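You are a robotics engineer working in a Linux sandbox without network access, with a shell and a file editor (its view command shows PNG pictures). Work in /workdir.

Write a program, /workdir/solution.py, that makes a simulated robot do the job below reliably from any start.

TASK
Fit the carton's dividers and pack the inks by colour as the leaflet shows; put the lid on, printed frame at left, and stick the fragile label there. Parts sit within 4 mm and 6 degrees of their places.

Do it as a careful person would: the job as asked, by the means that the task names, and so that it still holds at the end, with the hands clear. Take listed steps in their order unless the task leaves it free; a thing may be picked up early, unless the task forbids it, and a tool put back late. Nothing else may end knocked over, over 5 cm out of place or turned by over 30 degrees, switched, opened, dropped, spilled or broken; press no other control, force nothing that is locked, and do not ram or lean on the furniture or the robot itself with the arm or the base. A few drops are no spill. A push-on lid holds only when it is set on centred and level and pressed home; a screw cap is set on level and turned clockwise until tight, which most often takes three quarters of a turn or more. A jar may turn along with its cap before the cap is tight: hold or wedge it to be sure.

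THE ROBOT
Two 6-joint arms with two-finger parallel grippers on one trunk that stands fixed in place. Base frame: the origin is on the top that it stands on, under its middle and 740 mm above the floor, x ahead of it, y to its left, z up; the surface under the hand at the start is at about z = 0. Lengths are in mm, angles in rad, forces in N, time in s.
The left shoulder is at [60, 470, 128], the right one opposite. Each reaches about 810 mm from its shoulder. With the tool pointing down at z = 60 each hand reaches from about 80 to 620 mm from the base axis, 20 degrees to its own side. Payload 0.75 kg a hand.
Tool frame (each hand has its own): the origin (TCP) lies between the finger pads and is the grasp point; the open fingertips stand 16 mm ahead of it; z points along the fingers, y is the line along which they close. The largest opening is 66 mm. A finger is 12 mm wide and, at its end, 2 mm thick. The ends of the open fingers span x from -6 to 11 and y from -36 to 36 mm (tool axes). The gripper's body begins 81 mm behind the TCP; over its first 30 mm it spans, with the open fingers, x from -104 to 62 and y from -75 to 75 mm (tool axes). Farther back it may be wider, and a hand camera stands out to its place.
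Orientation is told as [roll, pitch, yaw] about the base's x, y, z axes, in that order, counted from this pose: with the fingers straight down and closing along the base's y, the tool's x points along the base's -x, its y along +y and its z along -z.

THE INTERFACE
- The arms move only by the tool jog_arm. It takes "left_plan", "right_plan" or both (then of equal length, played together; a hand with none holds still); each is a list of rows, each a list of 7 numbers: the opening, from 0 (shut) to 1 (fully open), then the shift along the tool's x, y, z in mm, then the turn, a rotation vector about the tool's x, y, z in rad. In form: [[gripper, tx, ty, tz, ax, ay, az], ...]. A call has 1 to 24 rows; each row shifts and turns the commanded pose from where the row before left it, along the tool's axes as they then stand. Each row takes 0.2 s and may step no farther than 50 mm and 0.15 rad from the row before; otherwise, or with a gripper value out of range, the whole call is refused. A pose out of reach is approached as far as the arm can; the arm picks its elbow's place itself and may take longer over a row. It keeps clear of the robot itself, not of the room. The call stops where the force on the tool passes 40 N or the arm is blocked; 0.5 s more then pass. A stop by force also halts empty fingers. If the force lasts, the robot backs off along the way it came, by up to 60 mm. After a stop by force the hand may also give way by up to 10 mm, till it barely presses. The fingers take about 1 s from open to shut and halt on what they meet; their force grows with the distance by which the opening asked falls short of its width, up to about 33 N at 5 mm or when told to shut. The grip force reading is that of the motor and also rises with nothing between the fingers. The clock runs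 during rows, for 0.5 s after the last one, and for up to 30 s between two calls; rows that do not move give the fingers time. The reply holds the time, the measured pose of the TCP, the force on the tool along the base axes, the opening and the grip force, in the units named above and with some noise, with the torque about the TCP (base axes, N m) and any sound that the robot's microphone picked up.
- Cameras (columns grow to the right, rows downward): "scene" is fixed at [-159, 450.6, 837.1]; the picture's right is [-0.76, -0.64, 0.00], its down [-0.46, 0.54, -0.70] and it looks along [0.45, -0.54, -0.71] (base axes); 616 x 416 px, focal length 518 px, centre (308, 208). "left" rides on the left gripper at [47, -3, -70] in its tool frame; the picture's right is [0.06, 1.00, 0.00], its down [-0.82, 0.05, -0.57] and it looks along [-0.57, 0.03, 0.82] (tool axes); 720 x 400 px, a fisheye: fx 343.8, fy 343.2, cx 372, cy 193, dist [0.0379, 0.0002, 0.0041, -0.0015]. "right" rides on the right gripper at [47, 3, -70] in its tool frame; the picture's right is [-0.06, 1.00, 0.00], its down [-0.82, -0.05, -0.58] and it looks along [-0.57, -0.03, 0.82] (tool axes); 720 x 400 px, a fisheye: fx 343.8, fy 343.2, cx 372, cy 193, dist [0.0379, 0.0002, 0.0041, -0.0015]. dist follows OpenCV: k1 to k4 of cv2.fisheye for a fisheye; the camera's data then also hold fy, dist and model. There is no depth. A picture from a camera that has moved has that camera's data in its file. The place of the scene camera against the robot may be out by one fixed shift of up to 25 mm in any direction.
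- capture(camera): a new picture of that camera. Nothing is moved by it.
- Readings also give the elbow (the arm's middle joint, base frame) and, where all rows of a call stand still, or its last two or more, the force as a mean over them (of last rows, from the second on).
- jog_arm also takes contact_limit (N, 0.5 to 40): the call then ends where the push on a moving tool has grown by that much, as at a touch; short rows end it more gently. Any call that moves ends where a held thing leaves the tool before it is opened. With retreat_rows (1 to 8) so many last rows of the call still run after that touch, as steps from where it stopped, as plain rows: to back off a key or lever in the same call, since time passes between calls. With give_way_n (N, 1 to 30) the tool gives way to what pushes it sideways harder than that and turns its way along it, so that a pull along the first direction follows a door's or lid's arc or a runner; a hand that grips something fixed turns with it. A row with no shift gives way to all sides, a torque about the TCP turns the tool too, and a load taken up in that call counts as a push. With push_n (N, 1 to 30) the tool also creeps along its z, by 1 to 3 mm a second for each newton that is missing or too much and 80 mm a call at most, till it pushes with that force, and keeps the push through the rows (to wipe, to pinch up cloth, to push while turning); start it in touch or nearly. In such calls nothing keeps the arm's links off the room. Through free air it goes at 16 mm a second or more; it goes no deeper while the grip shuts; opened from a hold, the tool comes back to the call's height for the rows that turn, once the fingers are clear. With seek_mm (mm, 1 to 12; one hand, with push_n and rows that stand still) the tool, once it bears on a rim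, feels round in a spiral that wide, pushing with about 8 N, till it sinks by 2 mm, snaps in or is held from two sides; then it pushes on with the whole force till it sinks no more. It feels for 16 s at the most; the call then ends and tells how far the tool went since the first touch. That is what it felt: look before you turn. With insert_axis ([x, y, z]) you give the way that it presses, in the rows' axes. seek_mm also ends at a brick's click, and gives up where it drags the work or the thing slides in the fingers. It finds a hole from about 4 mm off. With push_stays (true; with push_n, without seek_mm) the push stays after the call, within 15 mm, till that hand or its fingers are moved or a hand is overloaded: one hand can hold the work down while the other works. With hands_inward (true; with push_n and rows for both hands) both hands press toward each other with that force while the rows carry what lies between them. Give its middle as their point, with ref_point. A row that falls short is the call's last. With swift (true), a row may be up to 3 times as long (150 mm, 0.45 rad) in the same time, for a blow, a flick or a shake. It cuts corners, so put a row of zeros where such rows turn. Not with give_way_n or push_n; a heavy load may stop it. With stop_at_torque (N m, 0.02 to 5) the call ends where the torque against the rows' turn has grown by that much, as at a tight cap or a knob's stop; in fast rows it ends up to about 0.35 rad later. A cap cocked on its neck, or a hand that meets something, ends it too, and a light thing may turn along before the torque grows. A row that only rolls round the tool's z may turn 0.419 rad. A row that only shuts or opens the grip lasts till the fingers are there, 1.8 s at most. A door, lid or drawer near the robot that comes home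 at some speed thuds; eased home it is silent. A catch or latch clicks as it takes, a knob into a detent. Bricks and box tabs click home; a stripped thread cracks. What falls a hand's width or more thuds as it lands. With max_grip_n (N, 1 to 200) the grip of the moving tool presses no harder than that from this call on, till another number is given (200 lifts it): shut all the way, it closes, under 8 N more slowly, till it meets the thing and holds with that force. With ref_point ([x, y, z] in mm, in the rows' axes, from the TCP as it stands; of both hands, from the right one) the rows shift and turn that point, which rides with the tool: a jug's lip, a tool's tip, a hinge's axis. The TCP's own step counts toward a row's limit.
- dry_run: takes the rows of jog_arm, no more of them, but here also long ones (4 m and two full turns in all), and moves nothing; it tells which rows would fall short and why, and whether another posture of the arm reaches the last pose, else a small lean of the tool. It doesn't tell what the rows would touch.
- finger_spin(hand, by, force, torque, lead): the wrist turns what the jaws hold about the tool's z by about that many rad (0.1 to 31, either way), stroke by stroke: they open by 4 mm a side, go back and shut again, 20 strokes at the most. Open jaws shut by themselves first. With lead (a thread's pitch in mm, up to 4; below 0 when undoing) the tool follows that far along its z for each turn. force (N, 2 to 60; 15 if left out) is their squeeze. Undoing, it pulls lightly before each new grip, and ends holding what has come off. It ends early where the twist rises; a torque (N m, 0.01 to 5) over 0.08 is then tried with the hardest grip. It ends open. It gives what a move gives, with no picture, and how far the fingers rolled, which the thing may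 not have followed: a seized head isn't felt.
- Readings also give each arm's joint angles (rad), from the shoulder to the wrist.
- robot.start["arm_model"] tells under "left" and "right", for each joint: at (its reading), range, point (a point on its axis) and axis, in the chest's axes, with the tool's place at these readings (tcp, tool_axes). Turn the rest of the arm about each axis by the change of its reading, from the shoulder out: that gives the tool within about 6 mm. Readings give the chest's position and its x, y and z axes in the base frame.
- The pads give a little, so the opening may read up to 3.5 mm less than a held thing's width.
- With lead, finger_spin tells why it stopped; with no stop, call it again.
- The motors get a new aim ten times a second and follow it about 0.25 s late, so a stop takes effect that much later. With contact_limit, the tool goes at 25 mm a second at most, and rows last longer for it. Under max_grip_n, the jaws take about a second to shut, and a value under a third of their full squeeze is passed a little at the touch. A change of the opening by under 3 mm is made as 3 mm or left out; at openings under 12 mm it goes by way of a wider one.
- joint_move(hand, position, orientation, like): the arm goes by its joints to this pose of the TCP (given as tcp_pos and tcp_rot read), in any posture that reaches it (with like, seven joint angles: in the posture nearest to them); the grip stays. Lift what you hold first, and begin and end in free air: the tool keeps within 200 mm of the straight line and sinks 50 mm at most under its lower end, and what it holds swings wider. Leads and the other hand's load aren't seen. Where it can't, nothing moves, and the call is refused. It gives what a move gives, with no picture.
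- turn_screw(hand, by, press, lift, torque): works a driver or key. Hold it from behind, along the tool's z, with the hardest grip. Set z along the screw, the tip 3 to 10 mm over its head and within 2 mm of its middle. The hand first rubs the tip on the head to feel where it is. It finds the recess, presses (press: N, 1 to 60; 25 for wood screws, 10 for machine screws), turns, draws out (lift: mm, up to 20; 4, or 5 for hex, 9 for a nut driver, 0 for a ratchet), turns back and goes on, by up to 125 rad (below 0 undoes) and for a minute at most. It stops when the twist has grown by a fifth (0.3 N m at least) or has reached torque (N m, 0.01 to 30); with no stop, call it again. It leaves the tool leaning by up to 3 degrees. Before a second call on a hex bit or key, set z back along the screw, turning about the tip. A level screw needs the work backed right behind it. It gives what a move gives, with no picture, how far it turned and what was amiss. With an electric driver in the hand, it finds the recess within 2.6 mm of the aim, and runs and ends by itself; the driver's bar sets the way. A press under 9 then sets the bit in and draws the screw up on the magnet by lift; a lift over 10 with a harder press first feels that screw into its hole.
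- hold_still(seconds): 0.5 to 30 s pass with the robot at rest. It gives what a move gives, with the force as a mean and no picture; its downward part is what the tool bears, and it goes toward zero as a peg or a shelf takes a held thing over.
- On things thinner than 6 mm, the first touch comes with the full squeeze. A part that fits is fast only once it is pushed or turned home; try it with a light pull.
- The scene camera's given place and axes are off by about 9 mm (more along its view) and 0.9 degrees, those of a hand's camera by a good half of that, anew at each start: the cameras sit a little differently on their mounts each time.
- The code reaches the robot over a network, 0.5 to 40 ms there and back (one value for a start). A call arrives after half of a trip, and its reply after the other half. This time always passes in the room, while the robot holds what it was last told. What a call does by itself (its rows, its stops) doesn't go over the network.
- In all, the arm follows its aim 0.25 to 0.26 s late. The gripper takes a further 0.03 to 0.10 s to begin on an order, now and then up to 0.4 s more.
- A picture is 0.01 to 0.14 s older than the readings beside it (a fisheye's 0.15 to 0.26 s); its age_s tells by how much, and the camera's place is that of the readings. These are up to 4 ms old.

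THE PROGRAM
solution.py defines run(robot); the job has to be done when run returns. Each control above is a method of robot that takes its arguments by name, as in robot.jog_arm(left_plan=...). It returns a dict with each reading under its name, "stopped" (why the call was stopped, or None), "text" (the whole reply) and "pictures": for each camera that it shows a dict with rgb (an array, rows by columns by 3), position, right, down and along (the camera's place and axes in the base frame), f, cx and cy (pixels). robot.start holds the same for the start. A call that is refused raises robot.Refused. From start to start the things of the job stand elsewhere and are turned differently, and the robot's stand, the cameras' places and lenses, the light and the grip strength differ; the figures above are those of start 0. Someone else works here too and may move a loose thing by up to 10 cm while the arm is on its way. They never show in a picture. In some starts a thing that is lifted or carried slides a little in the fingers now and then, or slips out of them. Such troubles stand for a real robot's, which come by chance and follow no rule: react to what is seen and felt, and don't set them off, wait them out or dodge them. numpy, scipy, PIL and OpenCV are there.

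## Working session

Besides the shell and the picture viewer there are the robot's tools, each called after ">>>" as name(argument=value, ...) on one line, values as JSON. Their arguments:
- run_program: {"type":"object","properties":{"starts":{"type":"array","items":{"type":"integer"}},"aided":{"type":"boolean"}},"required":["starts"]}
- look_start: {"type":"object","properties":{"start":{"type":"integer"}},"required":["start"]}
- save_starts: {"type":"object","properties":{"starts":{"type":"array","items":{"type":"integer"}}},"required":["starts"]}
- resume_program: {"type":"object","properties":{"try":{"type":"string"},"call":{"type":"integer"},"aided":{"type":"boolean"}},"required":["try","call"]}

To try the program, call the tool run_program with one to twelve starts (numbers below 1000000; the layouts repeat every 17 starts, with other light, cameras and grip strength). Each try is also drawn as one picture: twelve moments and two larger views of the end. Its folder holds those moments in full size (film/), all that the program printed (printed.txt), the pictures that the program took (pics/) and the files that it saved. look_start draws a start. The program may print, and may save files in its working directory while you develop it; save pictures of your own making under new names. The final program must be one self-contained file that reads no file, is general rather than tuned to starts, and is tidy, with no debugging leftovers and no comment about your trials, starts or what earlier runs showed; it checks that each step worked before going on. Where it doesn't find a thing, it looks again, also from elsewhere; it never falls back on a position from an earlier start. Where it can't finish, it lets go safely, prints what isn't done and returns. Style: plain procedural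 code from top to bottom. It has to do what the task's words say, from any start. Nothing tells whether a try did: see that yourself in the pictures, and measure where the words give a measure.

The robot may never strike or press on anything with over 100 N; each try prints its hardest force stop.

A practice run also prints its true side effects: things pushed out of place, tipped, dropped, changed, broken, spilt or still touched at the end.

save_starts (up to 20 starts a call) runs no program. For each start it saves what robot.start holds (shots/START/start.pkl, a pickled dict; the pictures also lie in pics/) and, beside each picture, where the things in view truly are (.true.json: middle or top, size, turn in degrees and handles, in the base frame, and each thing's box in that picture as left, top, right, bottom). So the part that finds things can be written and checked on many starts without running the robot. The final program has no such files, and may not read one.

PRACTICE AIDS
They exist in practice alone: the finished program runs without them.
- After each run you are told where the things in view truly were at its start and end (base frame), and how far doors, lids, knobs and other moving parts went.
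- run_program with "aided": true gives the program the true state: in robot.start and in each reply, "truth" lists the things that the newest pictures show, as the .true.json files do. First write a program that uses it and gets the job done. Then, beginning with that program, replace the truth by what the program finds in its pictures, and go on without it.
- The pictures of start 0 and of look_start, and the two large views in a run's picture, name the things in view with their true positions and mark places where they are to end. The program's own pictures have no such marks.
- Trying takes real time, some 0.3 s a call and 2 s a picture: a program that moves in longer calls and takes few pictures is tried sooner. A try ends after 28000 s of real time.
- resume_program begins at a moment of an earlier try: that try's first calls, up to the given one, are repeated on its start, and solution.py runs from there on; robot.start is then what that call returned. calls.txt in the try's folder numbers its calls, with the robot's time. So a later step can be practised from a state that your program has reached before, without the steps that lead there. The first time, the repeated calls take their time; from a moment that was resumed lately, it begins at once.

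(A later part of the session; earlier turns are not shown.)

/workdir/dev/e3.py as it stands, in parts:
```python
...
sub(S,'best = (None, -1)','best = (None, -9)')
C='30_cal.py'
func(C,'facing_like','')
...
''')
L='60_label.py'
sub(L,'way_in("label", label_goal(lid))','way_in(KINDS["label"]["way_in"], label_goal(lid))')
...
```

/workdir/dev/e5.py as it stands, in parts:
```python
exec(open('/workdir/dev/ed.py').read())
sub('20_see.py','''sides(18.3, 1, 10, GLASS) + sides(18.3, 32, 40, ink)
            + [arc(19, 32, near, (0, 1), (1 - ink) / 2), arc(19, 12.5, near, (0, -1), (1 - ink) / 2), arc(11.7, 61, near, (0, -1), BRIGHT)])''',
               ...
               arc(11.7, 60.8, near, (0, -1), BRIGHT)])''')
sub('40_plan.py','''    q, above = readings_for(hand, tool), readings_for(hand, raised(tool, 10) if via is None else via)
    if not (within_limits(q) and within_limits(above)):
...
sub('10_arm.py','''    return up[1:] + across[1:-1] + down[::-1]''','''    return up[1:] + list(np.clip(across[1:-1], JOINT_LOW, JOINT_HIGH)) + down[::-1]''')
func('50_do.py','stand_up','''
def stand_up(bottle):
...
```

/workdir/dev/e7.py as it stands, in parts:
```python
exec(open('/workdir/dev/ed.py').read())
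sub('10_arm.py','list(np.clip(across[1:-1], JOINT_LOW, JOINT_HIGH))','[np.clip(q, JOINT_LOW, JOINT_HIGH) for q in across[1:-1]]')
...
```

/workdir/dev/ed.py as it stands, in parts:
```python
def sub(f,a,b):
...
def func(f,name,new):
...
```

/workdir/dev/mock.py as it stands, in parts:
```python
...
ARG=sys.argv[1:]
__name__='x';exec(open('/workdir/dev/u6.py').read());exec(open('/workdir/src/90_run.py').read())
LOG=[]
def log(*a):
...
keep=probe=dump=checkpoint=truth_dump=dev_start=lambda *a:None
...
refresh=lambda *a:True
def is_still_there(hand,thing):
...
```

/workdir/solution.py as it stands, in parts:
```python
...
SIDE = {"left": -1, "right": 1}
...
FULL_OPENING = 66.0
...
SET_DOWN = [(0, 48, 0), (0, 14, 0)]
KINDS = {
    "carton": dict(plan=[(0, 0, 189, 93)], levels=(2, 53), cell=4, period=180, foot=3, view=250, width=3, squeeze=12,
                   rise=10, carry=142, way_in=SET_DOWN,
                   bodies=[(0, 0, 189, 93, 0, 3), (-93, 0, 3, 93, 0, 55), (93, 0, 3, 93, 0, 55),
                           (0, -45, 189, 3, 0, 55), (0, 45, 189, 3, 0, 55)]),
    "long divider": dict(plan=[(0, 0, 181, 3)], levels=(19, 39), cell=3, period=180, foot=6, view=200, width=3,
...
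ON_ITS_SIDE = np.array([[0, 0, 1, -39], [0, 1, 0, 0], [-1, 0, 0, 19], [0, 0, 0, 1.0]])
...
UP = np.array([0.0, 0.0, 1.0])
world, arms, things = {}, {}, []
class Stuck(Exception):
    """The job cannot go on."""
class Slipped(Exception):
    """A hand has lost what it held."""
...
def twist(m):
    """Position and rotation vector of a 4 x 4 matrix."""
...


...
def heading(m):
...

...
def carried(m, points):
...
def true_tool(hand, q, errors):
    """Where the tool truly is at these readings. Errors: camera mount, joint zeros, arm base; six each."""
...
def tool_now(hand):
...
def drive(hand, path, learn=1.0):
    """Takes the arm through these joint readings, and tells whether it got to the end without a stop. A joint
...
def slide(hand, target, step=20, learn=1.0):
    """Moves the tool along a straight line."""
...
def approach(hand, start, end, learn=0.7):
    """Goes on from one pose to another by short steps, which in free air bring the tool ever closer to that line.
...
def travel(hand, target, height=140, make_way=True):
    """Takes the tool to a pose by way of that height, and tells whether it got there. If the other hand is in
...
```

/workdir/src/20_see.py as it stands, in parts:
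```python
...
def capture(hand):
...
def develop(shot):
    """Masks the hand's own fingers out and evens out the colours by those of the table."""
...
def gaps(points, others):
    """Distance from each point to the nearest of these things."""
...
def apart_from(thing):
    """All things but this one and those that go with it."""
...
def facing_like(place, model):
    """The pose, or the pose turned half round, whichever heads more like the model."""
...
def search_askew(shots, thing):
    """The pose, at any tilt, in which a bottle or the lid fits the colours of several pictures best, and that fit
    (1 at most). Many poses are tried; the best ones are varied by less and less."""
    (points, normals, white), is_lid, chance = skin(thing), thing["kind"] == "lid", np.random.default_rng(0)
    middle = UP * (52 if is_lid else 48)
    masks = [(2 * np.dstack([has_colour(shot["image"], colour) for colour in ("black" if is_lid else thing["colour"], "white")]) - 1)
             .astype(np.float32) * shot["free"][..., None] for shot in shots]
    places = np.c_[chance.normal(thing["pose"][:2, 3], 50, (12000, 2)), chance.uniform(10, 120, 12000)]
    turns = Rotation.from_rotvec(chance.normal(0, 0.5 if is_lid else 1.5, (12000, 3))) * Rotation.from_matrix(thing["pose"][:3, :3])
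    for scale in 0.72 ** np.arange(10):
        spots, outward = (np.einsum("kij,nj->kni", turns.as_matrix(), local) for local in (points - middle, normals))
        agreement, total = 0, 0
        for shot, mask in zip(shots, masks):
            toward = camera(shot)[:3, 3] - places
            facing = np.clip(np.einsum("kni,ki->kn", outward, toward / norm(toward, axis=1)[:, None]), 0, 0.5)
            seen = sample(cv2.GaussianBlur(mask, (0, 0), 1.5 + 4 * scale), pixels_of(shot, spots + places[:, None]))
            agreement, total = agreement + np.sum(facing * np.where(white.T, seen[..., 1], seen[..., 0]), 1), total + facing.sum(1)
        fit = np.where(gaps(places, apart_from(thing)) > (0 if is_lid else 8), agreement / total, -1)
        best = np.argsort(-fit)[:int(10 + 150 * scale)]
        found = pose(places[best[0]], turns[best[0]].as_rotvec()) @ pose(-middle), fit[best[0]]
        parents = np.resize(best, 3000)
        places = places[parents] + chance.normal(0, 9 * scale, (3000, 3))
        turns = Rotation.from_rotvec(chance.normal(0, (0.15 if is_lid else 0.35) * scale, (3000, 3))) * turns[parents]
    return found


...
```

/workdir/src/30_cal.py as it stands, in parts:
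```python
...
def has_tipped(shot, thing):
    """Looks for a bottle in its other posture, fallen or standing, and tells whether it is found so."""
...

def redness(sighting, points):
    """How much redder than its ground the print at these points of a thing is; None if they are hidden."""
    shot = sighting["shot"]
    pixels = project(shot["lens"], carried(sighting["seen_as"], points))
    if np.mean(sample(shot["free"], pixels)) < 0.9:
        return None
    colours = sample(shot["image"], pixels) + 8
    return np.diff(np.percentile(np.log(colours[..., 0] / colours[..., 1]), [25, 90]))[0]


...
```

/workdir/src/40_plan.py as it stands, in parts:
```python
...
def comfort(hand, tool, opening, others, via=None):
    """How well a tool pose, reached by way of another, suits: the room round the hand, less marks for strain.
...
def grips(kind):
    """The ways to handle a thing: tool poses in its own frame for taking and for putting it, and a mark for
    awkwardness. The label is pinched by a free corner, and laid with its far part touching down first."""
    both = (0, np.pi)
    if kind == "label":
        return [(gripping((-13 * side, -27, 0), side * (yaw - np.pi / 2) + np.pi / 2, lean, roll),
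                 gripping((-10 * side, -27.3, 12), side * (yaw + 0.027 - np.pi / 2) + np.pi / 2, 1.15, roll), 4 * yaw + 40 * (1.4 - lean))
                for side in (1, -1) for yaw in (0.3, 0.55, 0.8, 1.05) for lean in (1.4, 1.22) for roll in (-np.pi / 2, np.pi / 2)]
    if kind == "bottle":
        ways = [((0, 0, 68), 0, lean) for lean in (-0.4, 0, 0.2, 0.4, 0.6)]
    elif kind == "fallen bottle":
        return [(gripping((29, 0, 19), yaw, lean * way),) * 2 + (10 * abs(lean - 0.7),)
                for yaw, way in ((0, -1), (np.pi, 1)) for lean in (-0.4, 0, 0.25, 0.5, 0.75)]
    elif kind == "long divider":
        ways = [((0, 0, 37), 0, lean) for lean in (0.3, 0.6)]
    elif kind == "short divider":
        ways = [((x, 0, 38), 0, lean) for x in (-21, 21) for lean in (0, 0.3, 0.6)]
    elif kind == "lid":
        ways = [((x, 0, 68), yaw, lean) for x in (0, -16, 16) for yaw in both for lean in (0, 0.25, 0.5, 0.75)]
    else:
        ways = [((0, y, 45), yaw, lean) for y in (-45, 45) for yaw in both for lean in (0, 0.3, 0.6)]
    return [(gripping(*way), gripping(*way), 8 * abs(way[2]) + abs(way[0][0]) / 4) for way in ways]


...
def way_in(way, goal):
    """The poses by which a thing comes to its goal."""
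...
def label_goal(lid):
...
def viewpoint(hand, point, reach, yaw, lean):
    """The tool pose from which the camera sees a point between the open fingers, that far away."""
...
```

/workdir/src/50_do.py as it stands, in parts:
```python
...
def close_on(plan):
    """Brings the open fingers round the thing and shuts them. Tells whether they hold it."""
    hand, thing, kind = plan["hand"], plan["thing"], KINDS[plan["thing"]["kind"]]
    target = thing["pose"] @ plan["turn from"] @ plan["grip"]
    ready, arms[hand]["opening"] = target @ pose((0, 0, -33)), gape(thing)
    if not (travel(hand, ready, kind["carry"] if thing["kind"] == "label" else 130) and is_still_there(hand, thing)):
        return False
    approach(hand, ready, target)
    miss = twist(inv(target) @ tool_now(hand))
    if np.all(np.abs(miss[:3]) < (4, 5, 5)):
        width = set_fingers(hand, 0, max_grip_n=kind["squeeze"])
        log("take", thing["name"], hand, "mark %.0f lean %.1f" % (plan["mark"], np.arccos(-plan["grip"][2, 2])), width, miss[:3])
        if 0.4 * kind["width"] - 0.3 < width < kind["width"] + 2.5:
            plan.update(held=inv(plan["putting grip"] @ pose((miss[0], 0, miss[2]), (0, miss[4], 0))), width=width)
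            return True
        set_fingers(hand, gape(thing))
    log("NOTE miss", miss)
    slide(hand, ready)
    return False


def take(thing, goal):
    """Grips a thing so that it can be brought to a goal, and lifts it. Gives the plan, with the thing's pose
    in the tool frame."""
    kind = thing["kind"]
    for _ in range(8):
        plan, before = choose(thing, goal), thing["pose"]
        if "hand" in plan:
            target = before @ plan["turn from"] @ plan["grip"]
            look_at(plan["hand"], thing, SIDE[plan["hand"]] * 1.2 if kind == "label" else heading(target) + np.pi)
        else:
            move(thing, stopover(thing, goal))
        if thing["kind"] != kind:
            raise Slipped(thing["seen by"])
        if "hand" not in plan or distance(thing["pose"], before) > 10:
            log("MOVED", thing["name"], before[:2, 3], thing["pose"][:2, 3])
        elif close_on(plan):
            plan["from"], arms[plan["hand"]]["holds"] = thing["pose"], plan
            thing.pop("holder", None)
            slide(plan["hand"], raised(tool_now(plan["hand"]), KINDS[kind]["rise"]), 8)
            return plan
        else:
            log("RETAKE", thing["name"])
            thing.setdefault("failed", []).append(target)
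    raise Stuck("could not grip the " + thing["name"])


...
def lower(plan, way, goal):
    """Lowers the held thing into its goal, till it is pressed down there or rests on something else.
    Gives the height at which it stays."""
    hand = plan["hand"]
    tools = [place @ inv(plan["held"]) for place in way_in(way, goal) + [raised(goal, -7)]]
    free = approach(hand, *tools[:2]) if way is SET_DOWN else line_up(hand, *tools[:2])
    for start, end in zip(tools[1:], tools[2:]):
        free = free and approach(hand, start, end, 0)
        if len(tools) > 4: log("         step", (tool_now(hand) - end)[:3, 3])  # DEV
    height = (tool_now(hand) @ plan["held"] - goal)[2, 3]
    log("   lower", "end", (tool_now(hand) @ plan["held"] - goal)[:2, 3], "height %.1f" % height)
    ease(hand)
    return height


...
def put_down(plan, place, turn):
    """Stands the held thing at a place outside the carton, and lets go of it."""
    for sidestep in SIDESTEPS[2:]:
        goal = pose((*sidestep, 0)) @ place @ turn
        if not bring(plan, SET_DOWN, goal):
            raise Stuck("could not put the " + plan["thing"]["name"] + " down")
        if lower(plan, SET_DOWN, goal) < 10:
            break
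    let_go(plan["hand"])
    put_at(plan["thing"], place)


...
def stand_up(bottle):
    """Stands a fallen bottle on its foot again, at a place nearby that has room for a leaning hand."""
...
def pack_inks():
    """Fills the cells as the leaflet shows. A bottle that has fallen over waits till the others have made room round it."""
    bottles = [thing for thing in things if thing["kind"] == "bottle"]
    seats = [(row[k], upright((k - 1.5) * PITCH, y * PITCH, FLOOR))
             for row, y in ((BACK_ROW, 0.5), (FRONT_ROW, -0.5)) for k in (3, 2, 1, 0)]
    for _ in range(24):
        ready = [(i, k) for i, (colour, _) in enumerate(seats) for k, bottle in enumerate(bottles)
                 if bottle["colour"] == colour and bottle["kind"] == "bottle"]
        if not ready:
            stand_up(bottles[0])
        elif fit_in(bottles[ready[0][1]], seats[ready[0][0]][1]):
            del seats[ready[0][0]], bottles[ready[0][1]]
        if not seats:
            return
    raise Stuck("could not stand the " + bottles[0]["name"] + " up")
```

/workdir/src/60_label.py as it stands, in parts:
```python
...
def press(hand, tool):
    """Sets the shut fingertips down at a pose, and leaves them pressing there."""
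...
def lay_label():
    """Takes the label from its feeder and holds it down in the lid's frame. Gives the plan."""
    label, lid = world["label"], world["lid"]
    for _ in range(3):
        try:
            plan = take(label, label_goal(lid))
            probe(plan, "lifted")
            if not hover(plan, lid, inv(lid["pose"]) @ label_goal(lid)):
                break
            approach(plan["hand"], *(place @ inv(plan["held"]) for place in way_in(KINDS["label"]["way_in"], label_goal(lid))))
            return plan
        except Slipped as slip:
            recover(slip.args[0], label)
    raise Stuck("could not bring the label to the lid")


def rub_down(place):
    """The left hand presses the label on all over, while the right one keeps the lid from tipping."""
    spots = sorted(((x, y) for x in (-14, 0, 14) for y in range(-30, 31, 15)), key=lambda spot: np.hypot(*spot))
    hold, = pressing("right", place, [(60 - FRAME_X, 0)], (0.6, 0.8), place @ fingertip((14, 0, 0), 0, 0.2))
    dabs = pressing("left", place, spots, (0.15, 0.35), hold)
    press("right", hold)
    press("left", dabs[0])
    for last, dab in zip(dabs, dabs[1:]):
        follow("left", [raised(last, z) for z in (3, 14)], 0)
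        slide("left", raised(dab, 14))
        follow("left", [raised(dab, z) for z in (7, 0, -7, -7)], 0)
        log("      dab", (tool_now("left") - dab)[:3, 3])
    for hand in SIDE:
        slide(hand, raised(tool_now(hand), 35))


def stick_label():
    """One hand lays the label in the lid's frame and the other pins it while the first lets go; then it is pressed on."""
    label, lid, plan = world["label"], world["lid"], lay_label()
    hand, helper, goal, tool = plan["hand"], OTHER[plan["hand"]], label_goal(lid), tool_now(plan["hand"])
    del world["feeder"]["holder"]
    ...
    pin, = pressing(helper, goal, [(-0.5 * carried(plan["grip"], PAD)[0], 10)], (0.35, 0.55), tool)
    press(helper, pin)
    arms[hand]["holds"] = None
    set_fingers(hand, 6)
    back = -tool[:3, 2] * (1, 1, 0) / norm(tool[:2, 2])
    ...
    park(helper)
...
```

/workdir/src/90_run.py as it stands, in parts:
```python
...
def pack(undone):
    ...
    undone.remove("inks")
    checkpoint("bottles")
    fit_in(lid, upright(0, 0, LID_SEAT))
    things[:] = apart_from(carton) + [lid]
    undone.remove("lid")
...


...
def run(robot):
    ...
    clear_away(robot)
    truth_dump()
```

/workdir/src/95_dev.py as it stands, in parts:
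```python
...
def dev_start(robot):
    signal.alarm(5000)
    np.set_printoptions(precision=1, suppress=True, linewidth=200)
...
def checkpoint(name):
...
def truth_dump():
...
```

View /workdir/view/a.png

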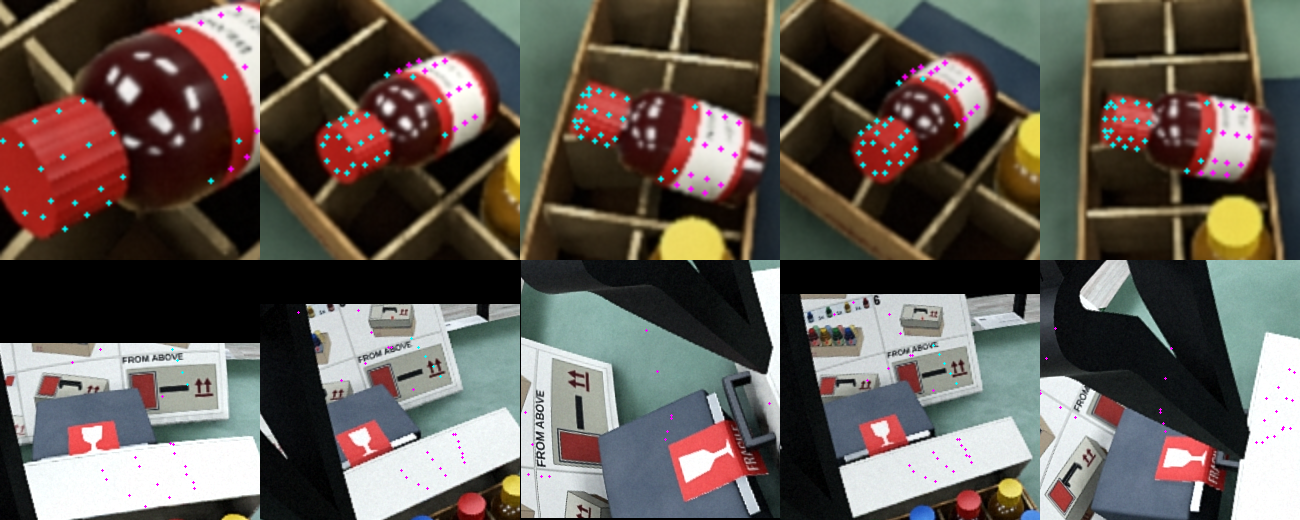

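```bash
cd /workdir && cat > dev/z2.py <<'E'
exec(open('/workdir/dev/ed.py').read())
sub('20_see.py','''        fit = np.where(gaps(places, apart_from(thing)) > (0 if is_lid else 8), agreement / total, -1)
''','''        lowest = places[:, 2] + spots[..., 2].min(1)
        fit = np.where((gaps(places, apart_from(thing)) > (0 if is_lid else 8)) & (lowest > -6) & (lowest < (45 if is_lid else 95)),
                       agreement / total, -1)
''')
func('40_plan.py','look_at','''
def look_at(hand, thing, yaw=None, least=0.62):
    """Finds a thing anew from close by; failing that, from farther off and from other sides, and at last lying askew.
    Gives the picture."""
    kind, shots = KINDS[thing["kind"]], []
    point = carried(thing["pose"], UP * kind["bodies"][-1][5] * 0.8)
    yaw = heading(tool_now(hand)) + np.pi if yaw is None else yaw
    arms[hand]["opening"], thing["seen by"], thing["askew"] = FULL_OPENING, hand, False
    for reach, side in ((kind["view"], 0), (290, 0), (290, 1.6), (330, -1.6), (330, np.pi)):
        ways = [(turn, lean) for turn in np.radians(np.arange(-180, 180, 20)) for lean in (0, 0.25, 0.5)]
        tools = [viewpoint(hand, point, reach, yaw + side + turn, lean) for turn, lean in ways]
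        marks = [comfort(hand, tool, FULL_OPENING, things) - 5 * abs(turn) - 14 * lean for tool, (turn, lean) in zip(tools, ways)]
        if max(marks) > -50 and travel(hand, tools[np.argmax(marks)]):
            shots.append(develop(capture(hand)))
            keep("look", shots[-1], thing)
            if refresh(shots[-1], thing, least) or has_tipped(shots[-1], thing):
                return shots[-1]
    if len(shots) < 3 or not lies_askew(shots, thing):
        raise Stuck("lost sight of the " + thing["name"])
    return shots[-1]
''')
sub('30_cal.py','''def redness(sighting''','''def lies_askew(shots, thing):
    """Looks for a bottle or the lid lying on top of other things, and tells whether it is found so."""
    if thing["kind"] in ("bottle", "fallen bottle", "lid"):
        place, fit = search_askew(shots, thing)
        log("NOTE askew", thing["name"], "fit %.2f" % fit, carried(place, UP * 38), "tilt %.0f" % np.degrees(np.arccos(place[2, 2])))
        thing["askew"] = fit > (0.7 if thing["kind"] == "lid" else 0.35)
        if thing["askew"] and thing["kind"] == "lid":
            thing["pose"] = facing_like(place, thing["pose"])
        elif thing["askew"]:
            thing.update(kind="fallen bottle", pose=place @ inv(ON_ITS_SIDE))
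    return thing["askew"]


def redness(sighting''')
sub('40_plan.py','for lean in (-0.4, 0, 0.25, 0.5, 0.75)]','for lean in (-0.4, 0, 0.25, 0.5, 0.75, 1.1, 1.45)]')
sub('50_do.py','''if not (travel(hand, ready, kind["carry"] if thing["kind"] == "label" else 130) and is_still_there(hand, thing)):
        return False''','''height = kind["carry"] if thing["kind"] == "label" else 130
    if not (travel(hand, ready, height) and (thing.pop("askew", False) or is_still_there(hand, thing))):
        return False''')
sub('50_do.py','''            look_at(plan["hand"], thing, SIDE[plan["hand"]] * 1.2 if kind == "label" else heading(target) + np.pi)
''','''            if not thing.get("askew"):
                look_at(plan["hand"], thing, SIDE[plan["hand"]] * 1.2 if kind == "label" else heading(target) + np.pi)
''')
sub('50_do.py','''        truth_dump()
    look_at(hand, thing)''','''        truth_dump()
    if not thing.get("askew"):
        look_at(hand, thing, least=0.75)''')
sub('50_do.py','''        if not ready:
            stand_up(bottles[0])
''','''        askew = [bottle for bottle in bottles if bottle.get("askew")]
        if askew or not ready:
            stand_up((askew or bottles)[0])
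''')
sub('50_do.py','''        if lower(plan, SET_DOWN, goal) < 10:''','''        if lower(plan, SET_DOWN, goal) < (10 if "divider" in plan["thing"]["kind"] else 25):''')
# label
func('50_do.py','line_up','''
def line_up(hand, start, end, tolerance):
    """Comes down from one pose to another, and over again while the tool ends beside it by more than a tolerance
    that grows from try to try. Tells whether the way is free."""
    for again in range(6):
        if again:
            slide(hand, start)
        free = approach(hand, start, end)
        log("      e0", (tool_now(hand) - end)[:3, 3])
        if not free or norm((tool_now(hand) - end)[:2, 3]) < tolerance + 0.2 * again:
            break
    return free
''')
sub('50_do.py','line_up(hand, *tools[:2])','line_up(hand, *tools[:2], 1.7)')
sub('50_do.py','''        if len(tools) > 4: log("         step", (tool_now(hand) - end)[:3, 3])  # DEV
''','')
sub('60_label.py','''approach(plan["hand"], *(place @ inv(plan["held"]) for place in way_in(KINDS["label"]["way_in"], label_goal(lid))))''',
 '''line_up(plan["hand"], *(place @ inv(plan["held"]) for place in way_in(KINDS["label"]["way_in"], label_goal(lid))), 1.1)''')
sub('60_label.py','''    press(helper, pin)
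''','''    press(helper, pin)
    log("   pinned", twist(inv(goal) @ tool_now(hand) @ plan["held"]) * (1, 1, 1, 57, 57, 57))
''')
sub('60_label.py','''        log("      dab", (tool_now("left") - dab)[:3, 3])
''','')
sub('40_plan.py','(-10 * side, -27.3, 12), side * (yaw + 0.027 -','(-10 * side, -28, 12), side * (yaw + 0.016 -')
sub('90_run.py','''    checkpoint("bottles")
''','''    checkpoint("bottles")
    truth_dump()
''')
E
python3 dev/z2.py; sh dev/build.sh; cat > dev/x13.py <<'E'

# ---- EXPERIMENT: let go over the carton to practise the recovery
_take_route = take_route
DROP = np.random.default_rng(int(time.time() * 1000) % 100000)
def take_route(hand, path):
    plan = arms[hand]["holds"]
    thing = plan and plan["thing"]
    if not plan or thing["kind"] not in ("bottle", "lid") or thing.get("dropped"):
        return _take_route(hand, path)
    local = [(inv(world["carton"]["pose"]) @ true_tool(hand, q, arms[hand]["errors"]) @ plan["held"])[:3, 3] for q in path]
    over = [k for k, p in enumerate(local) if abs(p[0]) < 94 and abs(p[1]) < 46]
    if not over or over[0] == 0:
        return _take_route(hand, path)
    thing["dropped"], at = True, over[0] + int(DROP.integers(0, 2 if thing["kind"] == "bottle" else 4))
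    def feed():
        for k, q in enumerate(path + path[-1:] * 2):
            if k >= at: arms[hand]["opening"] = plan["width"] + 12
            yield q
    log("NOTE DROP", thing["name"], local[min(at, len(local) - 1)])
    drive(hand, feed())
    raise Slipped(hand)
E
python3 dev/mock.py 5 2>&1 | cut -c1-300; cat src/[0-8]*.py src/90_run.py src/95_dev.py dev/x13.py > solution.py; sed -i 's/signal.alarm(5000)/signal.alarm(9000)/' solution.py src/95_dev.py; python3 -c "import ast;ast.parse(open('solution.py').read())"; grep -n "def take" -A24 src/50_do.py
```

```text
1585 solution.py
5 731s ['MOVED carton lid [543. 136.] [440. 200.]'] [l hand/carton lid -4@661 rub_down] [r hand/carton lid -4@620 stick_label]
36:def take(thing, goal):
37-    """Grips a thing so that it can be brought to a goal, and lifts it. Gives the plan, with the thing's pose
38-    in the tool frame."""
39-    kind = thing["kind"]
40-    for _ in range(8):
41-        plan, before = choose(thing, goal), thing["pose"]
42-        if "hand" in plan:
43-            target = before @ plan["turn from"] @ plan["grip"]
44-            if not thing.get("askew"):
45-                look_at(plan["hand"], thing, SIDE[plan["hand"]] * 1.2 if kind == "label" else heading(target) + np.pi)
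46-        else:
47-            move(thing, stopover(thing, goal))
48-        if thing["kind"] != kind:
49-            raise Slipped(thing["seen by"])
50-        if "hand" not in plan or distance(thing["pose"], before) > 10:
51-            log("MOVED", thing["name"], before[:2, 3], thing["pose"][:2, 3])
52-        elif close_on(plan):
53-            plan["from"], arms[plan["hand"]]["holds"] = thing["pose"], plan
54-            thing.pop("holder", None)
55-            slide(plan["hand"], raised(tool_now(plan["hand"]), KINDS[kind]["rise"]), 8)
56-            return plan
57-        else:
58-            log("RETAKE", thing["name"])
59-            thing.setdefault("failed", []).append(target)
60-    raise Stuck("could not grip the " + thing["name"])
```

```bash
cd /workdir && wc -l src/*.py solution.py && cat dev/x13.py && cat dev/build.sh
```

```text
   107 src/00_head.py
   272 src/10_arm.py
   311 src/20_see.py
   213 src/30_cal.py
   177 src/40_plan.py
   297 src/50_do.py
    82 src/60_label.py
    68 src/90_run.py
    58 src/95_dev.py
  1606 solution.py
  3191 total

# ---- EXPERIMENT: let go over the carton to practise the recovery
_take_route = take_route
DROP = np.random.default_rng(int(time.time() * 1000) % 100000)
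def take_route(hand, path):
    plan = arms[hand]["holds"]
    thing = plan and plan["thing"]
    if not plan or thing["kind"] not in ("bottle", "lid") or thing.get("dropped"):
        return _take_route(hand, path)
    local = [(inv(world["carton"]["pose"]) @ true_tool(hand, q, arms[hand]["errors"]) @ plan["held"])[:3, 3] for q in path]
    over = [k for k, p in enumerate(local) if abs(p[0]) < 94 and abs(p[1]) < 46]
    if not over or over[0] == 0:
        return _take_route(hand, path)
    thing["dropped"], at = True, over[0] + int(DROP.integers(0, 2 if thing["kind"] == "bottle" else 4))
    def feed():
        for k, q in enumerate(path + path[-1:] * 2):
            if k >= at: arms[hand]["opening"] = plan["width"] + 12
            yield q
    log("NOTE DROP", thing["name"], local[min(at, len(local) - 1)])
    drive(hand, feed())
    raise Slipped(hand)
#!/bin/sh
cd /workdir; cat src/[0-9]*.py > solution.py; python3 -c "import ast;ast.parse(open('solution.py').read())"; wc -l solution.py
```

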